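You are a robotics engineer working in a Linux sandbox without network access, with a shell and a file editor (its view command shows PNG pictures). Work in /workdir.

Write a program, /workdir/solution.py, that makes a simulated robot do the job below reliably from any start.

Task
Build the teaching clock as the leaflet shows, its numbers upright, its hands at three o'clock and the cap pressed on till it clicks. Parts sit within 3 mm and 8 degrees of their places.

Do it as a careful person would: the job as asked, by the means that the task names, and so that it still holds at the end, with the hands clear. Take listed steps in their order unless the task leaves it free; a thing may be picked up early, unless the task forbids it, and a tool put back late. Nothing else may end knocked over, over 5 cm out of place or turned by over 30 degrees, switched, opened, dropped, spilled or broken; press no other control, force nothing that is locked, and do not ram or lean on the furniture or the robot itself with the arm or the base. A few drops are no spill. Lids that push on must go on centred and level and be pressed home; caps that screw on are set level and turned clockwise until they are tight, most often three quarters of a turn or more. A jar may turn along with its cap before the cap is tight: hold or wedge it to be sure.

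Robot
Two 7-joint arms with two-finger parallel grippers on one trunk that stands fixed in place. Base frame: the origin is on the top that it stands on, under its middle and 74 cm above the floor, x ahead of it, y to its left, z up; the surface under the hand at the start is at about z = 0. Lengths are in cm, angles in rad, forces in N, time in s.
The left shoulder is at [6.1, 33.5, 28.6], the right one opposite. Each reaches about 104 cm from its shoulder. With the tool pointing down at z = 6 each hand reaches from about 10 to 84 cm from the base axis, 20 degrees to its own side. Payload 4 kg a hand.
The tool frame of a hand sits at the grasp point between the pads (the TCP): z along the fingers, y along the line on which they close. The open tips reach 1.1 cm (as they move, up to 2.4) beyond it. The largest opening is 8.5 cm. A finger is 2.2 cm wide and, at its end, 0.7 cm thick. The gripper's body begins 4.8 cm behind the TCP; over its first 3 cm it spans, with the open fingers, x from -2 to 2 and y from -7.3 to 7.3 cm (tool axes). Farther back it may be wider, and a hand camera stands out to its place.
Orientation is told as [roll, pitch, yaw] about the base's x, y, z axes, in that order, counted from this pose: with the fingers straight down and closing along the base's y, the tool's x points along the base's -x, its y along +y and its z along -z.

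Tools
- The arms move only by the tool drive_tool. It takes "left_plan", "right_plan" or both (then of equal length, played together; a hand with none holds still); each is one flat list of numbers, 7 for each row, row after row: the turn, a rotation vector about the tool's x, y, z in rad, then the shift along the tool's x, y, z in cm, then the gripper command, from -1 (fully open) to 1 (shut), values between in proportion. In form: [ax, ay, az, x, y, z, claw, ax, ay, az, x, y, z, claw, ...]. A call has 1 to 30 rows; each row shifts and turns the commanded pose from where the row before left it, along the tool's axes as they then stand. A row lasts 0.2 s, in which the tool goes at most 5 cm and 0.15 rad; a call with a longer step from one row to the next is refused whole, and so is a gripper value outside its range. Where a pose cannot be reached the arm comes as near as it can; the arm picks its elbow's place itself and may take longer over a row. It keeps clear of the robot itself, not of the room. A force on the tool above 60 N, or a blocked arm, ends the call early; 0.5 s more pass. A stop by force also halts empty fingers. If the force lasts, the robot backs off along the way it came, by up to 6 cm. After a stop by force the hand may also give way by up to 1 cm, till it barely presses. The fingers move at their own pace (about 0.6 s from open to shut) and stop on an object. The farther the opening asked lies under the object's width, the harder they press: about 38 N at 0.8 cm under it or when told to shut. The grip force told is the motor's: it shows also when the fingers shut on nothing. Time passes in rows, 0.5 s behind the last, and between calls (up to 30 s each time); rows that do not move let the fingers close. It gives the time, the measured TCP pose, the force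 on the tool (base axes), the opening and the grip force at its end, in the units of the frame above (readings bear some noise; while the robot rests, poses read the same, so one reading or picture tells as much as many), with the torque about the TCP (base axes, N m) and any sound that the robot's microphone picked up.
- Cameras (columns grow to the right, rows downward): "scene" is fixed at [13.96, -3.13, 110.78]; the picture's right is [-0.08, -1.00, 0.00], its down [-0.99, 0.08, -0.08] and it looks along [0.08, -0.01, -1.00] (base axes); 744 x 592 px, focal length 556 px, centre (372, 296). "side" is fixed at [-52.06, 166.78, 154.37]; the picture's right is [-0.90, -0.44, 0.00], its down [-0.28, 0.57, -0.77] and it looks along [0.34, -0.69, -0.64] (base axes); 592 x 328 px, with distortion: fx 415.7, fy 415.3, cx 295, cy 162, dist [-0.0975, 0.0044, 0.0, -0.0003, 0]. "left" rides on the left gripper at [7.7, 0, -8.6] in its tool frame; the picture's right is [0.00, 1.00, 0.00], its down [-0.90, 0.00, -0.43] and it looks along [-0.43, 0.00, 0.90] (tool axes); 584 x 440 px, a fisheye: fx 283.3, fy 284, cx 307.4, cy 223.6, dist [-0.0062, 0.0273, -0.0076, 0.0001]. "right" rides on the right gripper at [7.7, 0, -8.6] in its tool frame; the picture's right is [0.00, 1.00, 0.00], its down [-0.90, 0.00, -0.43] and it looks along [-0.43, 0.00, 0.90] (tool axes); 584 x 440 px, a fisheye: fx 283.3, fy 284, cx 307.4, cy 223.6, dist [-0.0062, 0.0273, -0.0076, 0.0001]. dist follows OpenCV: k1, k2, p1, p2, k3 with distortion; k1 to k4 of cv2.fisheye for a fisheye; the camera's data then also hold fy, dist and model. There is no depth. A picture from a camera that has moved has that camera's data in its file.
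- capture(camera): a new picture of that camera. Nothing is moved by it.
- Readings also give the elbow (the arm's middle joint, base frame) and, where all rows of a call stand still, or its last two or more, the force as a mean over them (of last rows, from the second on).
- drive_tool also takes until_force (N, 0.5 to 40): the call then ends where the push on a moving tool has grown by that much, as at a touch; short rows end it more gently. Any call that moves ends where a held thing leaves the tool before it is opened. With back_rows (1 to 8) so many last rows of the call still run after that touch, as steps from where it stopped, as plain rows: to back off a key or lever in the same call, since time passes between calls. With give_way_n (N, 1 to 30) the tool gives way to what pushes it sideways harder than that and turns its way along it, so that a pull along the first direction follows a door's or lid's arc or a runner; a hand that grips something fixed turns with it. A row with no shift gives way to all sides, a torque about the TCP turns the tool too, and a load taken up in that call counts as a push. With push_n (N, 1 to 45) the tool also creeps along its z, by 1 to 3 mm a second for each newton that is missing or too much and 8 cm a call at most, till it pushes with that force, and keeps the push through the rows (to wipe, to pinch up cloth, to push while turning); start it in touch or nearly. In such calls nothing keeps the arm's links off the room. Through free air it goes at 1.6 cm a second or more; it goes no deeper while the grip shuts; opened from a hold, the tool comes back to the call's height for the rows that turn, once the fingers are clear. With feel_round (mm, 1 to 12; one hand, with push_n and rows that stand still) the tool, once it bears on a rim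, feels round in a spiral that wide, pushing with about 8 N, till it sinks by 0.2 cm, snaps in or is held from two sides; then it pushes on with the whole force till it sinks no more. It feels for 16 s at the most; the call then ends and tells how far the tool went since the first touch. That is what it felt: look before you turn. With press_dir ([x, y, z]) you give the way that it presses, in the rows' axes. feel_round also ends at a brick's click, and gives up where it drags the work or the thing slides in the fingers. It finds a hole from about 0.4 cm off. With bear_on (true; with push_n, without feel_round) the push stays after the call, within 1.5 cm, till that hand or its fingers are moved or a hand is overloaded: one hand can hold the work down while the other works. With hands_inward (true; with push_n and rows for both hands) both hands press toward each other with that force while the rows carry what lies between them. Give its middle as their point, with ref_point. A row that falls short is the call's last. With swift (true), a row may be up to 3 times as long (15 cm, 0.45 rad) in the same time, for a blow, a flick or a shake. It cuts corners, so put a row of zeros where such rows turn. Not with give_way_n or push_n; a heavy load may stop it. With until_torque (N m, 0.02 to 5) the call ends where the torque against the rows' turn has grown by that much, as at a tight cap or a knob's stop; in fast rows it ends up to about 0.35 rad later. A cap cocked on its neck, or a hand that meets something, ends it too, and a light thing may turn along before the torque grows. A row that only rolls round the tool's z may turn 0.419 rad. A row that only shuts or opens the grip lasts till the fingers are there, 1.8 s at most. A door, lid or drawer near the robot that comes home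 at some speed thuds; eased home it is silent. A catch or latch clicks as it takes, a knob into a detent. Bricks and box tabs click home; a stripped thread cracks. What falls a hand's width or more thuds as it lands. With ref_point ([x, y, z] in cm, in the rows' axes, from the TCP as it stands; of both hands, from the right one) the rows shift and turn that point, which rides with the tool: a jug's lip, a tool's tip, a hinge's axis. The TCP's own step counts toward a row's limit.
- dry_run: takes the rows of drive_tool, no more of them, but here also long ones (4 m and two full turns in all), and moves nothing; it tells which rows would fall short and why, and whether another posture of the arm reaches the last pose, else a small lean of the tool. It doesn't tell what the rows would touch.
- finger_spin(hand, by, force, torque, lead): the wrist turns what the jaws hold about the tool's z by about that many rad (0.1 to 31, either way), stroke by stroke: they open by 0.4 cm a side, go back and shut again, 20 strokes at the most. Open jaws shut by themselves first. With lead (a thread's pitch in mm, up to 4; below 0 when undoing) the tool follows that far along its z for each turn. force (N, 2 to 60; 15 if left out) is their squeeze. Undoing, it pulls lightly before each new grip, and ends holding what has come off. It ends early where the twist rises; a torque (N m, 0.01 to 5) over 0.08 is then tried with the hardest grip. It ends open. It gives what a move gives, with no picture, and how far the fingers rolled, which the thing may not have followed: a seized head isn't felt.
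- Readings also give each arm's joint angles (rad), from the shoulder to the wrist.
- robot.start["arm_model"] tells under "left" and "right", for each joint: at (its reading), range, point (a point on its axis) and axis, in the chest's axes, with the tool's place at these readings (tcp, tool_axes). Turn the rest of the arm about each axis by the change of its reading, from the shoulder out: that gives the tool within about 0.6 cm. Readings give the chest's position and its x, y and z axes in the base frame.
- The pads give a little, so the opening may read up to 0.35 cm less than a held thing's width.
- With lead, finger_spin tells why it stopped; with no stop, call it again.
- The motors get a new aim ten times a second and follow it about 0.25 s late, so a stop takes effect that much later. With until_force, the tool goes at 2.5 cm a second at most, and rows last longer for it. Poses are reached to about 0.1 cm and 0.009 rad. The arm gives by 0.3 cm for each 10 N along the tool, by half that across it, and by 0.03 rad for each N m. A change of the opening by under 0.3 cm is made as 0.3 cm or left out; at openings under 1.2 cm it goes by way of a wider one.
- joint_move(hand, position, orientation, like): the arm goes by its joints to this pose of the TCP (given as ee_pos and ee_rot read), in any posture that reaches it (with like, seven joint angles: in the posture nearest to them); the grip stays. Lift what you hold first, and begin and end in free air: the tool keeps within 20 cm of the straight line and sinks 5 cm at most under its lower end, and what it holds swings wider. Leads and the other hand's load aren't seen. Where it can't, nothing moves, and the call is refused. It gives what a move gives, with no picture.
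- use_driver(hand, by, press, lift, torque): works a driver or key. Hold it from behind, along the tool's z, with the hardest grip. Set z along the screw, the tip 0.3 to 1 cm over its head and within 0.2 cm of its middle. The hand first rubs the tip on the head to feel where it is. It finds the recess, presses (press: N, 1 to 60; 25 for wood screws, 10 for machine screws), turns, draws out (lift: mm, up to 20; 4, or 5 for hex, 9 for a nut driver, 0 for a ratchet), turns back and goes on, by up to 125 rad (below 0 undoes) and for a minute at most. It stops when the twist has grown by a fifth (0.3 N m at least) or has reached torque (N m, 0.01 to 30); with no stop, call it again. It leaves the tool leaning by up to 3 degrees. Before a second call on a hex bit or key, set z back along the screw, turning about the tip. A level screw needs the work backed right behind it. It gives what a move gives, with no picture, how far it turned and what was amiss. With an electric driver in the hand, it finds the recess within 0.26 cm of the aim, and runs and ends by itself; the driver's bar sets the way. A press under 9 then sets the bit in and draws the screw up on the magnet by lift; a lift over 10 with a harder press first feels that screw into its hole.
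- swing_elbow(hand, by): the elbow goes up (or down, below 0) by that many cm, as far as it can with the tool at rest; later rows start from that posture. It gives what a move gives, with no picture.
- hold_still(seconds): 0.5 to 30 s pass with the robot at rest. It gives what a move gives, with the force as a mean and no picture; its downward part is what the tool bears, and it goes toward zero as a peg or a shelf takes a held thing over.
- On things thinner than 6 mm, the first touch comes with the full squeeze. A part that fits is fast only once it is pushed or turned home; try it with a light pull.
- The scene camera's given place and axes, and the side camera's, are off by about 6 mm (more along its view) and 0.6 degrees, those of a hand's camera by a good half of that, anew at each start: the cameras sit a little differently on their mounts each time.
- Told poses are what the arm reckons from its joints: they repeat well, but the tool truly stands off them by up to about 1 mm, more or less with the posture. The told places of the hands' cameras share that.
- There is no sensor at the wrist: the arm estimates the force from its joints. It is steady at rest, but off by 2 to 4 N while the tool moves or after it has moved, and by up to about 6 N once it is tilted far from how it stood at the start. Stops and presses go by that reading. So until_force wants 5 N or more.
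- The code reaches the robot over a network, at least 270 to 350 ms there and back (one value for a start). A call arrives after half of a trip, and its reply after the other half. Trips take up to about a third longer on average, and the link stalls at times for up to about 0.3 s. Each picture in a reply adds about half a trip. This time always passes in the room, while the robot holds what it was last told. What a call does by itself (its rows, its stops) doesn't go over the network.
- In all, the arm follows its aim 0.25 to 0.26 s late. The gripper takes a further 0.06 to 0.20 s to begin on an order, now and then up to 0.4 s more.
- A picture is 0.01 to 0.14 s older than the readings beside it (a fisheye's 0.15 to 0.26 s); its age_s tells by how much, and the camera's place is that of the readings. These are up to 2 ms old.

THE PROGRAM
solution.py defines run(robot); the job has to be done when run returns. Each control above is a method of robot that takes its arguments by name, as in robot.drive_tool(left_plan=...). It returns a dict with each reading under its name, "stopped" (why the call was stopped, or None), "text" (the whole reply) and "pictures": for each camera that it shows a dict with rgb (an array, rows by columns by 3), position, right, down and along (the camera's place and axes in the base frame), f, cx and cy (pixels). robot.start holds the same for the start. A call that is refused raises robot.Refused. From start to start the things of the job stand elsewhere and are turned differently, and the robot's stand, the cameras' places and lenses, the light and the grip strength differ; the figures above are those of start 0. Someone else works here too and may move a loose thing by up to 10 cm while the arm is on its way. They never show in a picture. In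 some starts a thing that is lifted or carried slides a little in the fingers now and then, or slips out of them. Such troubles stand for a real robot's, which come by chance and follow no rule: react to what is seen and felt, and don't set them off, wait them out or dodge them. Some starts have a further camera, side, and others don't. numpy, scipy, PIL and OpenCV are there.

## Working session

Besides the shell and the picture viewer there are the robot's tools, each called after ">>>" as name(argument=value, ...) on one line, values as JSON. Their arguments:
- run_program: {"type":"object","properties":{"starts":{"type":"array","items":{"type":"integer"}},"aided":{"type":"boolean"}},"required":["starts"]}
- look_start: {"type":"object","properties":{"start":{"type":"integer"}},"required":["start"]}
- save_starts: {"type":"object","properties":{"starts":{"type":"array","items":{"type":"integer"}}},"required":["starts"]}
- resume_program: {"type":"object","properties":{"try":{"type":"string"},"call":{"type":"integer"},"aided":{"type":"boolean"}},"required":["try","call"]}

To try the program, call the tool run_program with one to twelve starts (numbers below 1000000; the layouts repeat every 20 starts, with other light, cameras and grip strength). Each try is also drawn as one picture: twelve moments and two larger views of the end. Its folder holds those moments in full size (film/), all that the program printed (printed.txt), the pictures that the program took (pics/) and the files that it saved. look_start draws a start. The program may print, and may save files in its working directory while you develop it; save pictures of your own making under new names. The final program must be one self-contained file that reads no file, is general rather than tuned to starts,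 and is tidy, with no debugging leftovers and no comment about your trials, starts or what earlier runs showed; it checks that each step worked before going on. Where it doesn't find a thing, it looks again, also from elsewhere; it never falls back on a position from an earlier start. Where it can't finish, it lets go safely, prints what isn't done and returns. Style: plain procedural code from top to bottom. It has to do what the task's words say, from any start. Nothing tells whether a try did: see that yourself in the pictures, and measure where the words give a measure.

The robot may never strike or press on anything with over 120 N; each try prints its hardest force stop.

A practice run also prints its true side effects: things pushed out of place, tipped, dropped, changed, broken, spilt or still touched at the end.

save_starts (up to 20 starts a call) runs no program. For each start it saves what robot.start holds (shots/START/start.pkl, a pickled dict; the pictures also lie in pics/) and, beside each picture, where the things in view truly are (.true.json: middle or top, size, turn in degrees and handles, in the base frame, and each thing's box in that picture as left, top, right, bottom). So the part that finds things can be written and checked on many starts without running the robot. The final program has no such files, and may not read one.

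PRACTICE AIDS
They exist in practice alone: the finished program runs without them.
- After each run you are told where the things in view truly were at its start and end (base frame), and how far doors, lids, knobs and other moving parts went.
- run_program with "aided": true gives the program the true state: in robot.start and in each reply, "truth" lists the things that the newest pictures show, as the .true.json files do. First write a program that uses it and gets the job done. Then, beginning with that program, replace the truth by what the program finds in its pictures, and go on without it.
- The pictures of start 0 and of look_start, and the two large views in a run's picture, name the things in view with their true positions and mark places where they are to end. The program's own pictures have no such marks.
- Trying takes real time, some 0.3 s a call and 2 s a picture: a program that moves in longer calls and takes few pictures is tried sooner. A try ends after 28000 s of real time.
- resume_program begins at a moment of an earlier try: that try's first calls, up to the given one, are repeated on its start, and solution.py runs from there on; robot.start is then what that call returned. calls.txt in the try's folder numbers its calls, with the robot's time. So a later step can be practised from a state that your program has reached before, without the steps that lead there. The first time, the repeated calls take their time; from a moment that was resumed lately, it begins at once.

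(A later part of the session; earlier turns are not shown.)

```bash
cd /workdir; cat dev/s1_kit.py dev/s2_vision.py
```

```text
"""Builds the teaching clock: twelve number blocks, hour hand, spacer ring, minute hand, cap.

Lengths are in cm, angles in rad, poses are 4 x 4 matrices in the base frame.
A part's frame lies in its underside: x to the right of its number (along a hand), z up.
The face's frame lies on the table under the pin: x toward three o'clock, y toward twelve.
"""
from collections import defaultdict

import cv2
import numpy as np
from numpy.linalg import inv, norm
from scipy.optimize import least_squares
from scipy.spatial import cKDTree
from scipy.spatial.transform import Rotation


class Trouble(Exception):
    """A step could not be done."""


# ---------------------------------------------------------------- geometry

def pose(at=(0, 0, 0), turn=(0, 0, 0)):
    T = np.eye(4)
    T[:3, :3] = Rotation.from_rotvec(turn).as_matrix()
    T[:3, 3] = at
    return T


def flat(x, y, z, yaw=0.0):
    return pose((x, y, z), (0, 0, yaw))


def carry(T, points):
    return points @ T[:3, :3].T + T[:3, 3]


def turn_of(T):
    return Rotation.from_matrix(T[:3, :3]).as_rotvec()


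def yaw_of(T):
    return np.arctan2(T[1, 0], T[0, 0])


def tilt_of(T):
    return np.arccos(np.clip(T[2, 2], -1, 1))


def raising(direction):
    """The shortest turn that makes a direction point up."""
    return pose(turn=unit(np.cross(direction, (0, 0, 1))) * np.arccos(np.clip(direction[2], -1, 1)))


def heading(T):
    """The yaw that T has once it is stood upright."""
    return yaw_of(raising(T[:3, 2]) @ T)


def wrap(angle):
    return (angle + np.pi) % (2 * np.pi) - np.pi


def unit(v):
    return v / (norm(v, axis=-1, keepdims=True) + 1e-9)


def lifted(points, z):
    return np.concatenate([points, np.broadcast_to(z, points.shape[:-1])[..., None]], -1)


def polygon(sides, a, b, first=0.0):
    t = np.radians(first) + 2 * np.pi * np.arange(sides) / sides
    return np.stack([a * np.cos(t), b * np.sin(t)], 1)


def along(loops, spacing):
    """Evenly spaced points on closed loops, with the normals to the right of their way."""
    points, normals = [np.zeros((0, 2))], [np.zeros((0, 2))]
    for loop in loops:
        edges = np.roll(loop, -1, 0) - loop
        ends = np.cumsum(norm(edges, axis=1))
        s = np.arange(spacing / 2, ends[-1], spacing)
        k = np.searchsorted(ends, s)
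        points.append(loop[k] + edges[k] - unit(edges[k]) * (ends[k] - s)[:, None])
        normals.append(unit(edges[k])[:, ::-1] * [1, -1])
    return np.vstack(points), np.vstack(normals)


# ---------------------------------------------------------------- the kit

FACE_RADIUS, FACE_TOP, DIAL_RADIUS, PIN_TOP = 14.0, 2.0, 7.8, 5.8
POCKET_RING, POCKET_FLOOR, TRAY_FLOOR, TRAY_RIM, BEVEL = 10.6, 1.0, 0.4, 1.7, 0.1

# Outlines of the printed figures in 0.1 mm, the ink on the left; a slash begins a hole.
FIGURES = {
    "0": "-2,72 -26,65 -39,50 -46,25 -47,-12 -44,-34 -31,-58 -15,-69 5,-71 26,-65 41,-47 48,-19 "
         "49,17 45,41 36,58 20,70 / 0,50 15,44 21,15 19,-30 14,-43 2,-48 -11,-44 -18,-24 -17,30 -11,44",
    "1": "-7,70 -42,48 -42,27 -8,47 -8,-48 -44,-48 -44,-69 52,-69 52,-48 20,-48 20,70",
    "2": "-32,64 -46,46 -47,33 -23,31 -12,46 1,49 13,43 16,29 8,14 -40,-30 -50,-49 -50,-69 47,-69 "
         "47,-46 -17,-46 -6,-31 15,-14 39,12 45,28 41,52 28,65 8,72 -12,72",
    "3": "-6,72 -21,69 -35,61 -47,36 -23,34 -14,48 0,52 15,47 20,35 17,21 8,14 -13,12 -13,-9 8,-11 "
         "22,-24 21,-39 13,-48 1,-50 -15,-47 -25,-32 -50,-35 -41,-56 -28,-66 -11,-71 13,-71 36,-62 "
         "48,-44 49,-27 43,-12 24,2 41,17 46,40 40,56 29,66 15,71",
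    "4": "5,70 -53,-20 -53,-41 10,-41 10,-69 36,-69 36,-41 55,-41 55,-20 36,-20 36,70 "
         "/ 10,38 10,-20 -29,-20",
    "5": "-41,70 -45,-8 -22,-8 -7,1 7,0 17,-9 21,-26 16,-41 2,-48 -12,-46 -24,-32 -50,-35 -46,-50 "
         "-36,-62 -19,-70 10,-71 35,-58 46,-42 49,-24 41,6 22,21 7,24 -19,17 -16,49 40,49 40,70",
    "6": "-4,72 -27,62 -39,44 -47,15 -48,-20 -42,-41 -29,-60 -13,-69 5,-71 26,-65 39,-54 46,-41 49,-17 "
         "41,6 25,19 3,21 -19,10 -16,35 -5,47 9,48 21,36 45,40 40,54 28,66 13,71 "
         "/ -2,0 11,-3 20,-17 19,-36 5,-48 -10,-44 -17,-28 -16,-10",
    "7": "-47,70 -47,48 19,48 -7,5 -22,-30 -28,-69 0,-69 7,-23 20,8 46,48 46,70",
    "8": "0,72 -19,69 -33,62 -43,49 -46,36 -42,19 -27,3 -46,-13 -49,-40 -35,-62 -10,-71 14,-70 34,-62 "
         "48,-39 45,-13 26,3 41,18 45,36 40,54 24,68 / -9,-7 6,-7 17,-15 19,-36 10,-49 -10,-49 "
         "-20,-38 -20,-19 / -8,52 7,52 16,41 15,23 5,14 -8,14 -17,24 -17,42",
    "9": "3,72 -18,69 -31,63 -43,50 -49,30 -45,4 -32,-14 -15,-21 0,-20 20,-10 14,-39 1,-48 -12,-46 "
         "-21,-34 -45,-38 -35,-60 -10,-71 9,-70 30,-57 42,-38 48,-12 47,18 39,48 22,67 "
         "/ -7,49 9,47 18,33 19,19 11,4 0,0 -12,3 -21,20 -18,38",
}


def printed(number, size):
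    text = str(number)
    return [(np.array([p.split(",") for p in loop.split()], float)
             + [110.5 * (i - (len(text) - 1) / 2), 1.5]) * [0.0102, 0.01] * size
            for i, figure in enumerate(text) for loop in FIGURES[figure].split("/")]


def pinches(outline, height, directions, cost=0.0):
    """Places for the fingers, for closing directions in degrees: the patch between the pads, its width, a cost."""
    found = []
    for angle in np.radians(np.add.outer(directions, (0, 180)).ravel()):
        closing, across = np.array([np.cos(angle), np.sin(angle)]), np.array([-np.sin(angle), np.cos(angle)])
        spread = outline @ closing
        touched = [outline[abs(spread - end) < 0.03] for end in (spread.min(), spread.max())]
        middle = np.mean([side.mean(0) for side in touched], 0)
        half = min(np.ptp(side @ across) for side in touched) / 2
        patch = np.array([(*(middle + way * half * across), z) for way in (-1, 1) for z in (0, height)])
        found.append(dict(closing=np.r_[closing, 0], patch=patch, width=np.ptp(spread), cost=cost))
    return found


def block(number, outline, turns, grips, hue, saturation, size=1.0, ink=1, spare=()):
    """turns: the outline's symmetry; grips, spare: good and poor closing directions; ink: white 1, black -1."""
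    outline, hour = np.array(outline, float), number * np.pi / 6
    return dict(name=f"block {number}", kind="block", outline=outline, height=2.4, shoulder=BEVEL, turns=turns,
                hue=hue, saturation=saturation, ink=ink, marks=printed(number, size), bore=[],
                pinches=pinches(outline, 2.4, grips) + pinches(outline, 2.4, spare, 1.0), grip_height=0.95,
                mouth=FACE_TOP, seat=flat(POCKET_RING * np.sin(hour), POCKET_RING * np.cos(hour), POCKET_FLOOR))


def pin_part(name, kind, outline, height, seat, hue, saturation):
    bore, places = [polygon(24, 0.47, 0.47)], pinches(outline, height, range(0, 180, 15) if kind == "round" else [90])
    for x, half, cost in ((3.7, 0.66, 1.5), (6.0, 0.62, 2.0), (-3.0, 0.86, 2.5)):  # a hand's blade and tail
        if kind == "hand" and x < outline[:, 0].max() - 2:
            places += pinches(np.array([(x, -half), (x, half)]), height, [90], cost)
    return dict(name=name, kind=kind, outline=outline, height=height, shoulder=BEVEL, turns=1,
                hue=hue, saturation=saturation, ink=0, marks=bore, bore=bore,
                pinches=places, grip_height=0.12, mouth=PIN_TOP, seat=seat)


def hand_outline(length):
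    side = np.vstack([[(length - 1.2, 0.6)], polygon(36, 1.8, 1.8, 5)[2:16], [(-3.1, 0.87)]])
    return np.vstack([[(length, 0)], side, side[::-1] * [1, -1]])


BLOCKS = [
    block(1, [(-1.45, -1.45), (1.45, -1.45), (1.45, 1.45), (-1.45, 1.45)], 4, (0, 90), 3, 0.4),
    block(2, polygon(14, 1.98, 1.31), 2, (90,), 120, 0.36, spare=(0,)),
    block(3, polygon(3, 2.3, 2.3, 90), 3, (30, 90, 150), 49, 0.5, size=0.8, ink=-1),
    block(4, polygon(4, 1.675, 2.115), 2, (38.3, 141.7), 277, 0.18, size=0.85),
    block(5, polygon(5, 1.98, 1.98, 90), 5, (18, 54, 90, 126, 162), 26, 0.5),
    block(6, [(-2, -1.3), (2, -1.3), (1.1, 1.3), (-1.1, 1.3)], 1, (90,), 218, 0.25, spare=(0,)),
    block(7, [(-1.1, -1.85), (1.1, -1.85), (1.1, 1.85), (-1.1, 1.85)], 2, (0, 90), 330, 0.1, ink=-1),
    block(8, polygon(8, 1.855, 1.855, 22.5), 8, (0, 45, 90, 135), 185, 0.35),
    block(9, polygon(16, 2.1, 2.7)[:9] - [0, 1.2], 1, (90,), 3, 0.35, spare=(0,)),
    block(10, [(-2.1, -1.2), (1.1, -1.2), (2.1, 1.2), (-1.1, 1.2)], 2, (90, 157.4), 122, 0.36, size=0.85),
    block(11, polygon(6, 1.98, 1.98), 6, (30, 90, 150), 26, 0.5, size=0.85),
    block(12, polygon(16, 1.74, 1.74), 16, np.arange(11.25, 180, 22.5), 218, 0.25, size=0.85),
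]
HOUR = pin_part("hour hand", "hand", hand_outline(5.8), 1.0, flat(0, 0, FACE_TOP), 3, 0.35)
RING = pin_part("spacer ring", "round", polygon(36, 1.6, 1.6), 0.8, flat(0, 0, FACE_TOP + 1.0), None, 0)
MINUTE = pin_part("minute hand", "hand", hand_outline(8.4), 1.0, flat(0, 0, FACE_TOP + 1.8, np.pi / 2), 218, 0.25)
CAP = pin_part("cap", "round", polygon(36, 1.3, 1.3), 1.6, flat(0, 0, FACE_TOP + 2.8), 49, 0.5)
CAP.update(marks=[], shoulder=0.45, grip_height=0.35)
KIT = BLOCKS + [HOUR, RING, MINUTE, CAP]  # in the leaflet's order


def hull(part, T):
    """Points on the edges and the top of a part."""
    rim, top = along([part["outline"]], 0.4)[0], part["height"]
    rim = np.vstack([rim, part["outline"]])
    return carry(T, np.vstack([lifted(rim, 0.0), lifted(rim, top / 2), lifted(rim, top), lifted(rim[::2] / 2, top)]))


def lies_over(part, other):
    """Whether the part's place in the clock is higher up than the other's."""
    return part["seat"][2, 3] > other["seat"][2, 3]


def turned_over(part):
    return pose((0, 0, part["height"]), (np.pi, 0, 0))


def underside(part, T):
    """The height of the part's lowest point."""
    return min(carry(T, lifted(part["outline"], z))[:, 2].min() for z in (0.0, part["height"]))


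# ---------------------------------------------------------------- pictures

def make_view(picture, mount=np.eye(4), gains=1.0):
    """A picture with its camera's pose; mount corrects that pose and gains the colour cast."""
    told = np.eye(4)
    told[:3, :3] = Rotation.from_matrix(
        np.array([picture["right"], picture["down"], picture["along"]]).T).as_matrix()
    told[:3, 3] = picture["position"]
    raw = cv2.GaussianBlur(np.asarray(picture["rgb"], np.float32) / 255, (0, 0), 0.7)
    burnt = np.clip((raw.min(2, keepdims=True) - 0.85) / 0.15, 0, 1)
    return dict(image=(raw * (burnt + (1 - burnt) * gains)).astype(np.float32), told=told, T=told @ mount,
                focal=np.array([picture["f"], picture.get("fy", picture["f"])]),
                centre=np.array([picture["cx"], picture["cy"]]), dist=picture.get("dist", [0, 0]),
                fisheye=picture.get("model") == "fisheye", free=np.ones(raw.shape[:2], np.float32))


def project(view, points, T=None):
    local = carry(inv(view["T"] if T is None else T), points)
    radius = norm(local[..., :2], axis=-1) + 1e-9
    angle = np.arctan2(radius, local[..., 2])
    r = np.minimum(angle, 1.6) if view["fisheye"] else np.tan(np.minimum(angle, 1.0))
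    terms = view["dist"][:4 if view["fisheye"] else 2]
    r = r * (1 + sum(k * r ** (2 * i + 2) for i, k in enumerate(terms)))
    return view["centre"] + view["focal"] * local[..., :2] * (r / radius)[..., None]


def sample(image, pixels):
    pixels = pixels.astype(np.float32)
    return cv2.remap(image, pixels[..., 0], pixels[..., 1], cv2.INTER_LINEAR)


def plan_view(view, T, half, scale):
    """The plane z = 0 of T seen from above: its grid (rows y, columns x), colours and unhidden cells."""
    ticks = np.arange(-round(half * scale), round(half * scale) + 1) / scale
    grid = np.stack(np.meshgrid(ticks, ticks), -1)
    pixels = project(view, carry(T, lifted(grid, 0.0)))
    return grid, sample(view["image"], pixels), sample(view["free"], pixels)


def likeness(part, colours):
    """From 0 to 1: how well these colours match the part's paint."""
    hue, saturation, value = np.moveaxis(cv2.cvtColor(colours, cv2.COLOR_RGB2HSV), -1, 0)
    if part["hue"] is None:
        return np.clip((0.62 - value) / 0.2, 0, 1) * np.clip((0.42 - saturation) / 0.12, 0, 1)
    width = 13 if 20 < part["hue"] < 60 else 17 if part["hue"] < 20 else 32
    off = np.degrees(wrap(np.radians(hue - part["hue"]))) / width
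    return (np.exp(-off ** 4) * np.clip(saturation / part["saturation"] * 4 - 3, 0, 1)
            * np.clip(value / 0.1, 0, 1))


def edge_field(colours):
    """Edge directions as complex numbers of twice the angle, near 1 in size at any clear edge."""
    tones = np.sqrt(colours + 0.02)
    tones = tones + 1.5 * (tones - tones.mean(2, keepdims=True))
    slope = cv2.Sobel(tones, -1, 1, 0) + 1j * cv2.Sobel(tones, -1, 0, 1)
    return (slope ** 2).sum(2) / ((np.abs(slope) ** 2).sum(2) + 0.03)


def match_outline(field, scale, cells, points, normals, yaws):
    """Scores an outline at the cells (column, row) for each yaw; gives the best score and yaw per cell."""
    pad = int(norm(points, axis=1).max() * scale) + 2
    field = np.pad(field, pad).astype(np.complex64)
    width = field.shape[1]
    origins = (cells + pad) @ [1, width]
    scores = []
    for yaw in yaws:
        spin = np.exp(1j * yaw)
        offsets = np.round(points @ [1, 1j] * spin * scale)
        expected = np.conj((normals @ [1, 1j] * spin) ** 2).astype(np.complex64)
        found = field.ravel()[origins[:, None] + (offsets.real + offsets.imag * width).astype(int)]
        scores.append((found * expected).real.mean(1))
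    return np.max(scores, 0), yaws[np.argmax(scores, 0)]


def cross_sections(view, points, tangents, outward, reach):
    """Colours across model edges in half pixels. Gives pixels, picture normals, offsets and colours."""
    pixels = project(view, points)
    normals = unit(project(view, points + 0.02 * tangents) - pixels)[:, ::-1] * [1, -1]
    normals *= np.sign(((project(view, points + 0.02 * outward) - pixels) * normals).sum(1))[:, None]
    steps = int(2 * reach) + 5
    offsets = np.arange(-steps, steps + 1) / 2
    spots = pixels[:, None] + normals[:, None] * offsets[:, None]
    free = sample(view["free"], spots)[:, steps - 4:steps + 5].min(1) > 0.5
    return pixels, normals, offsets, sample(view["image"], spots), free


def contrast(colours):
    """The strength of the change of colour along each cross section."""
    return norm(np.gradient(colours + 1.5 * (colours - colours.mean(2, keepdims=True)), axis=1), axis=2)


def peaks(response, offsets, reach):
    """The offset and height of each row's best peak within reach, nearer ones preferred."""
    left, middle, right = response[:, :-2], response[:, 1:-1], response[:, 2:]
    s = offsets[1:-1]
    merit = middle * (middle >= left) * (middle > right) * (abs(s) <= reach) * np.exp(-(s / reach) ** 2)
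    rows, k = np.arange(len(merit)), merit.argmax(1)
    a, b, c = left[rows, k], middle[rows, k], right[rows, k]
    return s[k] + np.clip((a - c) / (a - 2 * b + c - 1e-9), -1, 1) / 4, b * (merit[rows, k] > 0)


def edge_errors(view, edges, T, camera=None):
    """Weighted distances in pixels between model points at pose T and the edges found for them."""
< truncated lines 313-430 >
..., spots)).reshape(-1, 3) for v in views])
    white = colours[(colours.max(1) < 0.96) & (colours.min(1) > np.maximum(0.35, 0.65 * colours.max(1)))]
    if len(white) < 20:
        return 1.0
    tint = np.median(white / white.mean(1, keepdims=True), 0)
    return tint ** -0.7


# ---------------------------------------------------------------- seeing the parts

SILHOUETTE, CREASE, MARK = range(3)


def search_part(view, part, centre, half, floor, count=3):
    """Likely poses of an upright part that stands at the height floor, best first, with their scores."""
    scale = 8
    size = norm(part["outline"], axis=1).max()
    grid, colours, free = plan_view(view, flat(*centre, floor + part["height"]), half + size, scale)
    kernel = cv2.circle(np.zeros((19, 19), np.float32), (9, 9), 7, 1.0, 2)
    paint = np.minimum(cv2.filter2D(likeness(part, colours) * free, -1, kernel / kernel.sum()), 0.6)
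    field = cv2.GaussianBlur((edge_field(colours) * free).astype(np.complex64).view(np.float32)
                             .reshape(*free.shape, 2), (0, 0), 0.6) @ [1, 1j]
    if part["ink"]:  # glare can bleach the paint, but the number still shows as a knot of edges
        interest = (paint + 0.2) * (cv2.blur(abs(field), (13, 13)) - abs(cv2.blur(field.real, (13, 13))))
    else:
        interest = paint * (paint > 0.25) * cv2.blur(abs(field), (4 * scale, 4 * scale))
    interest *= abs(grid).max(2) <= half
    cells = np.argwhere(interest > max(np.sort(interest, None)[-5000:][0], 0))[:, ::-1]
    if not len(cells):
        return []
    yaws = np.linspace(0, 2 * np.pi, 1 if part["kind"] == "round" else int(size * 28), endpoint=False)
    scores, yaws = match_outline(field, scale, cells, *along([part["outline"]] + part["marks"], size / 9), yaws)
    scores *= 0.7 + 0.5 * paint[cells[:, 1], cells[:, 0]]
    found = []
    while len(found) < count and scores.max() > 0.25:
        k = scores.argmax()
        found.append((flat(*(grid[cells[k, 1], cells[k, 0]] + centre), floor, yaws[k]), scores[k]))
        scores[norm(cells - cells[k], axis=1) < 1.5 * scale] = 0
    return found


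def visible_edges(part, eye, spacing):
    """The edges that an eye sees, in the part's frame: rows of point, tangent, outward direction and kind."""
    top = part["height"]
    rim, out = along([part["outline"]], spacing)
    rays = unit(eye - lifted(rim, top))
    facing = (rays[:, :2] * out).sum(1)
    side_seen, groups = facing > 0.2, []

    def add(points, tangents, outward, kind):
        groups.append(np.column_stack([points, np.broadcast_to(tangents, points.shape), outward,
                                       np.broadcast_to(kind, len(points))]))

    for z, up, bevel, marks in ((top, 1, part["shoulder"], part["marks"]), (0, -1, BEVEL, part["bore"])):
        end_seen = (eye[2] - z) * up > 0
        crease = side_seen & end_seen
        slope = np.where(crease, 0, np.arctan2(abs(facing), abs(rays[:, 2])))
        points = lifted(rim - out * bevel * (1 - np.cos(slope))[:, None], z - up * bevel * (1 - np.sin(slope)))
        shown = (side_seen != end_seen) | crease & (part["ink"] != 0)
        add(points[shown], lifted(out[:, ::-1] * [-1, 1], 0.0)[shown], lifted(out, up * 0.5)[shown],
            np.where(crease, CREASE, SILHOUETTE)[shown])
        if abs(rays[0, 2]) > 0.25 and end_seen:
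            points, normals = along(marks, spacing * 0.67)
            add(lifted(points, z - up * BEVEL / 2 * (not part["ink"])), lifted(normals[:, ::-1] * [-1, 1], 0.0),
                lifted(normals, 0.0), MARK)
    if abs(rays[0, 2]) < 0.8:
        bearings = np.angle((eye[:2] - part["outline"]) @ [1, 1j] / (eye[:2] @ [1, 1j]))
        heights = np.arange(BEVEL, top - part["shoulder"], spacing)
        for k, way in ((bearings.argmin(), 1), (bearings.argmax(), -1)):
            add(lifted(np.tile(part["outline"][k], (len(heights), 1)), heights), (0, 0, 1),
                np.tile(way * np.cross((0, 0, 1), rays[0]), (len(heights), 1)), SILHOUETTE)
    rows = np.vstack(groups)
    return rows[:, :3], rows[:, 3:6], rows[:, 6:9], rows[:, 9]


def part_edges(view, part, T, reach, sunk=0.0):
    """Finds the part's edges within reach (cm) of their expected places. Its lowest sunk cm are hidden."""
    points, tangents, outward, kind = visible_edges(part, carry(inv(T), view["T"][:3, 3]), 0.12)
    reach = max(reach * pixels_per_cm(view, T[:3, 3]), 1.5)
    pixels, normals, offsets, colours, free = cross_sections(
        view, carry(T, points), tangents @ T[:3, :3].T, outward @ T[:3, :3].T, reach)
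    response, paint = contrast(colours), likeness(part, colours)
    inside, outside = np.roll(paint, 4, 1), np.roll(paint, -4, 1)
    if part["hue"] is None:  # any shadow has the colour of a black part, but is still brighter
        response /= np.minimum(2 * colours.max((1, 2)) + 0.1, 1)[:, None]
        outside *= np.roll(colours.max(2), -4, 1) < 1.2 * np.roll(colours.max(2), 4, 1)
    response[kind == SILHOUETTE] *= (np.minimum(0.35 + 2 * inside, 1) * (1 - 0.7 * outside))[kind == SILHOUETTE]
    inked = (kind == MARK) & (part["ink"] != 0)
    response[inked] = -2 * np.gradient(colours.min(2) if part["ink"] > 0 else -colours.max(2), axis=1)[inked]
    offset, height = peaks(response, offsets, reach)
    shown = free & (points[:, 2] >= sunk)
    weights = np.clip(height / 0.03 - 0.3, 0, 1) * np.where(inked | (kind == SILHOUETTE), 1.0, 0.5)
    return dict(points=points[shown], normals=normals[shown], weights=weights[shown], is_mark=kind[shown] == MARK,
                pixels=(pixels + normals * offset[:, None])[shown])


def fit_part(views, part, start, doubt, sunk=0.0):
    """Fits a part's pose to its edges in some views; doubt is that of start along and about the part's axes.

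    Gives the pose and the shares of the outline and of the marks that were found there.
    """
    T, x = start, np.zeros(8)
    stiffness = 1.0 / np.r_[doubt[:5], 0.001 if part["kind"] == "round" else doubt[5], 0.3, 0.1]
    for reach in (0.4, 0.25, 0.15, 0.1):
        edges = [part_edges(view, part, T, reach, sunk) for view in views]
        weights, is_mark = (np.concatenate([found[key] for found in edges]) for key in ("weights", "is_mark"))
        if min(len(found["points"]) for found in edges) < 20:
            return start, 0.0, 0.0

        def errors(x):
            moved, bloom = start @ pose(x[:3], x[3:6]), np.where(is_mark, x[6], x[7]) * weights
            return np.concatenate([edge_errors(view, found, moved) for view, found in zip(views, edges)]) + bloom

        for _ in range(3):
            now = errors(x)
            trust = 1 / np.sqrt(1 + (now / (0.1 + 4 * reach)) ** 2)
            slopes = np.stack([errors(x + step) - now for step in np.eye(8) * 1e-4], 1) / 1e-4
            x = x - np.linalg.lstsq(np.vstack([slopes * trust[:, None], np.diag(stiffness)]),
                                    np.r_[now * trust, x * stiffness], rcond=None)[0]
        T = start @ pose(x[:3], x[3:6])
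    hit = (weights > 0.1) & (abs(errors(x)) < weights)
    shares = [hit[kind].mean() if kind.any() else 0.5 for kind in (~is_mark, is_mark)]
    return T, shares[0], shares[1]


def number_match(view, part, T):
    """Correlation of the block's top with its number as printed, whatever shadows lie on it."""
    scale = 30
    grid, colours, free = plan_view(view, T @ flat(0, 0, part["height"]), 1.1, scale)
    drawn, top = np.zeros((2, *grid.shape[:2]), np.float32)
    for canvas, loops in ((drawn, part["marks"]), (top, [part["outline"] * 0.8])):
        corners = [np.round((loop - grid[0, 0]) * scale * 16).astype(np.int32) for loop in loops]
        cv2.fillPoly(canvas, corners, 1.0, shift=4)
    top *= free > 0.5
    if (drawn * top).sum() < 0.6 * drawn.sum():
        return 0.0
    drawn = cv2.GaussianBlur(drawn, (0, 0), max(1.0, scale / pixels_per_cm(view, T[:3, 3])))
    ink = np.log(colours.min(2) + 0.1) if part["ink"] > 0 else -np.log(colours.max(2) + 0.1)
    ink = cv2.morphologyEx(ink, cv2.MORPH_TOPHAT, cv2.getStructuringElement(cv2.MORPH_ELLIPSE, (17, 17)))
    strokes = [(image - cv2.GaussianBlur(image * top, (0, 0), 8) / (cv2.GaussianBlur(top, (0, 0), 8) + 1e-6))[top > 0]
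               for image in (drawn, ink)]
    return float(unit(strokes[0]) @ unit(strokes[1]))


def top_colours(view, part, T):
    """Colours all round the part's top; white where the view does not show it."""
    pixels = project(view, carry(T, lifted(along([part["outline"] * 0.75], 0.1)[0], part["height"])))[None]
    return np.where(sample(view["free"], pixels)[..., None] > 0.5, sample(view["image"], pixels), np.float32(1))


def measure_part(view, part, T):
    """Refines a rough pose of an upright part.

    Gives the pose, how sure it is of the part and its turn, and how sure of the outline alone, from 0 to 1.
    """
    doubt = (1, 1, 0.15, 0.003, 0.003, 0.3)
    T, rim, _ = fit_part([view], part, T, doubt)
    colours = top_colours(view, part, T)
    if not part["ink"]:
        return T, min(rim + 0.1, likeness(part, colours).mean() + 0.4), rim
    hue, saturation, _ = cv2.cvtColor(np.median(colours, 1, keepdims=True), cv2.COLOR_RGB2HSV)[0, 0]
    if saturation > 0.25 and abs(wrap(np.radians(hue - part["hue"]))) > 0.55:
        return T, 0.0, 0.0
    turned = [T @ flat(0, 0, 0, 2 * np.pi * k / part["turns"]) for k in range(part["turns"])]
    turned.sort(key=lambda option: -number_match(view, part, option))
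    fits = [fit_part([view], part, option, doubt) for option in turned[:2]]
    match, best, best_rim = max(((number_match(view, part, f[0]), f[0], f[1]) for f in fits), key=lambda f: f[0])
    return (best, min(best_rim + 0.3, match), best_rim) if match > 0.75 else (T, 0.0, rim)


# ---------------------------------------------------------------- seeing a part that has fallen

def stray_paint(view, part, centre, half):
    """The middles of patches of the part's colour near centre, clear and near ones first."""
    grid, colours, free = plan_view(view, flat(*centre, FACE_TOP), half, 4)
    paint = likeness(part, colours) * free
    patches = cv2.blur(paint, (9, 9)) - cv2.blur(paint, (29, 29))
    tops = (patches > 0.2) & (patches == cv2.dilate(patches, np.ones((21, 21))))
    return grid[tops][np.argsort(0.015 * norm(grid[tops], axis=1) - patches[tops])] + centre


def solid_edges(part):
    """Points on all edges of a part, the edges' directions, and the normals of the two faces at each."""
    outline, top, up = part["outline"], part["height"], np.array([0, 0, 1.0])
    rim, out = along([outline], 0.5)
    sides = lifted(unit(np.roll(outline, -1, 0) - outline)[:, ::-1] * [1, -1], 0.0)
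    outward = lifted(out, 0.0)
    groups = [(lifted(rim - out * bevel / 3, z - way * bevel / 3), np.cross(up, outward), outward, way * up)
              for z, way, bevel in ((top, 1, part["shoulder"]), (0, -1, BEVEL))]
    groups += [(lifted(outline, z), up, sides, np.roll(sides, 1, 0))
               for z in np.arange(0.3, top - part["shoulder"], 0.6)]
    return np.concatenate([np.stack(np.broadcast_arrays(*group)) for group in groups], 1)


def silhouette_scores(view, maps, edges, turns, places):
    """How well the silhouettes of many poses of a part lie on edges, with its paint inside and not outside."""
    points, tangents, first, second = edges
    eyes = np.einsum("nji,nj->ni", turns, view["T"][:3, 3] - places)
    n, k = np.nonzero((eyes @ first.T > (points * first).sum(1)) != (eyes @ second.T > (points * second).sum(1)))
    rays = unit(eyes[n] - points[k])
    outward = np.cross(tangents[k], rays)
    outward *= np.sign((outward * (first + second)[k]).sum(1))[:, None]
    length = norm(outward, axis=1)
    inner, outer = (project(view, np.einsum("nij,nj->ni", turns[n], points[k] + by * unit(outward)) + places[n])
                    for by in (-0.25, 0.25))
    inside, on, outside = (maps[tuple(np.clip(np.round(p[:, ::-1]), 0, np.array(maps.shape[:2]) - 1).astype(int).T)]
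                           for p in (inner, (inner + outer) / 2, outer))
    across = (unit(outer - inner) @ [1, 1j]) ** 2
    merit = on[:, 0] * across.real + on[:, 1] * across.imag + inside[:, 2] - 0.5 * outside[:, 2]
    return np.bincount(n, merit * length, len(places)) / (np.bincount(n, length, len(places)) + 1e-9)


def search_fallen(views, part, spot):
    """Likely poses of a part that lies any way up near a spot, by a random search that narrows down."""
    random, edges, count = np.random.default_rng(0), solid_edges(part), 6000
    layers = []
    for view in views:
        field = edge_field(view["image"])
        layers.append(np.dstack([field.real, field.imag, likeness(part, view["image"])]).astype(np.float32)
                      * view["free"][..., None])
    cells = np.stack(np.mgrid[-3:3.1:0.25, -3:3.1:0.25, 0.5:7:0.25], -1).reshape(625, -1, 3) + (*spot, 0)
    votes = 0
    for view, layer in zip(views, layers):
        paint = cv2.GaussianBlur(layer[..., 2], (0, 0), 0.8 * pixels_per_cm(view, np.r_[spot, FACE_TOP]))
        votes = votes + sample(paint, project(view, cells))
    middle = np.array([0, 0, part["height"] / 2])
    turns = Rotation.from_quat(random.normal(size=(count, 4)))
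    centres = np.tile(cells.reshape(-1, 3)[votes.argmax()], (count, 1))
    for spread, kept in ((0.3, 600), (0.25, 300), (0.18, 150), (0.12, 100), (0.08, 60), (0.05, 40)):
        centres += random.normal(0, spread, centres.shape)
        turns = Rotation.from_rotvec(random.normal(0, spread * 0.6, centres.shape)) * turns
        places = centres - turns.apply(middle)
        blurred = [cv2.GaussianBlur(layer, (0, 0), 10 * spread) for layer in layers]
        scores = sum(silhouette_scores(view, maps, edges, turns.as_matrix(), places)
                     for view, maps in zip(views, blurred))
        best = np.argsort(-scores)[:kept]
        found = [pose(places[k], turns[k].as_rotvec()) for k in best[:40]]
        turns, centres = turns[np.resize(best, count // 2)], centres[np.resize(best, count // 2)]
    return found


def best_way_up(views, part, guesses):
    """The best fit among these poses of a part, each also turned over and turned as its outline allows."""
    flips = (np.eye(4), turned_over(part), turned_over(part) @ flat(0, 0, 0, np.pi))
    turns = [flat(0, 0, 0, 2 * np.pi * k / part["turns"]) for k in range(part["turns"])]
    fits = [fit_part(views, part, T @ flip @ turn, (0.5, 0.5, 0.5, 0.2, 0.2, 0.2))
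            for T in guesses for flip in flips for turn in turns]
    return max(fits, key=lambda fit: fit[1] + 0.4 * fit[2])[:2]


def measure_fallen(views, part, spot):
    """The pose of a part that lies any way up near a spot, and how sure it is of that, from 0 to 1."""
    distinct = []
    for T in search_fallen(views, part, spot):
        if len(distinct) < 3 and all(abs(T[:3, 2] @ other[:3, 2]) < 0.95 for other in distinct):
            distinct.append(T)
    return best_way_up(views, part, [best_way_up(views, part, distinct)[0]])
```

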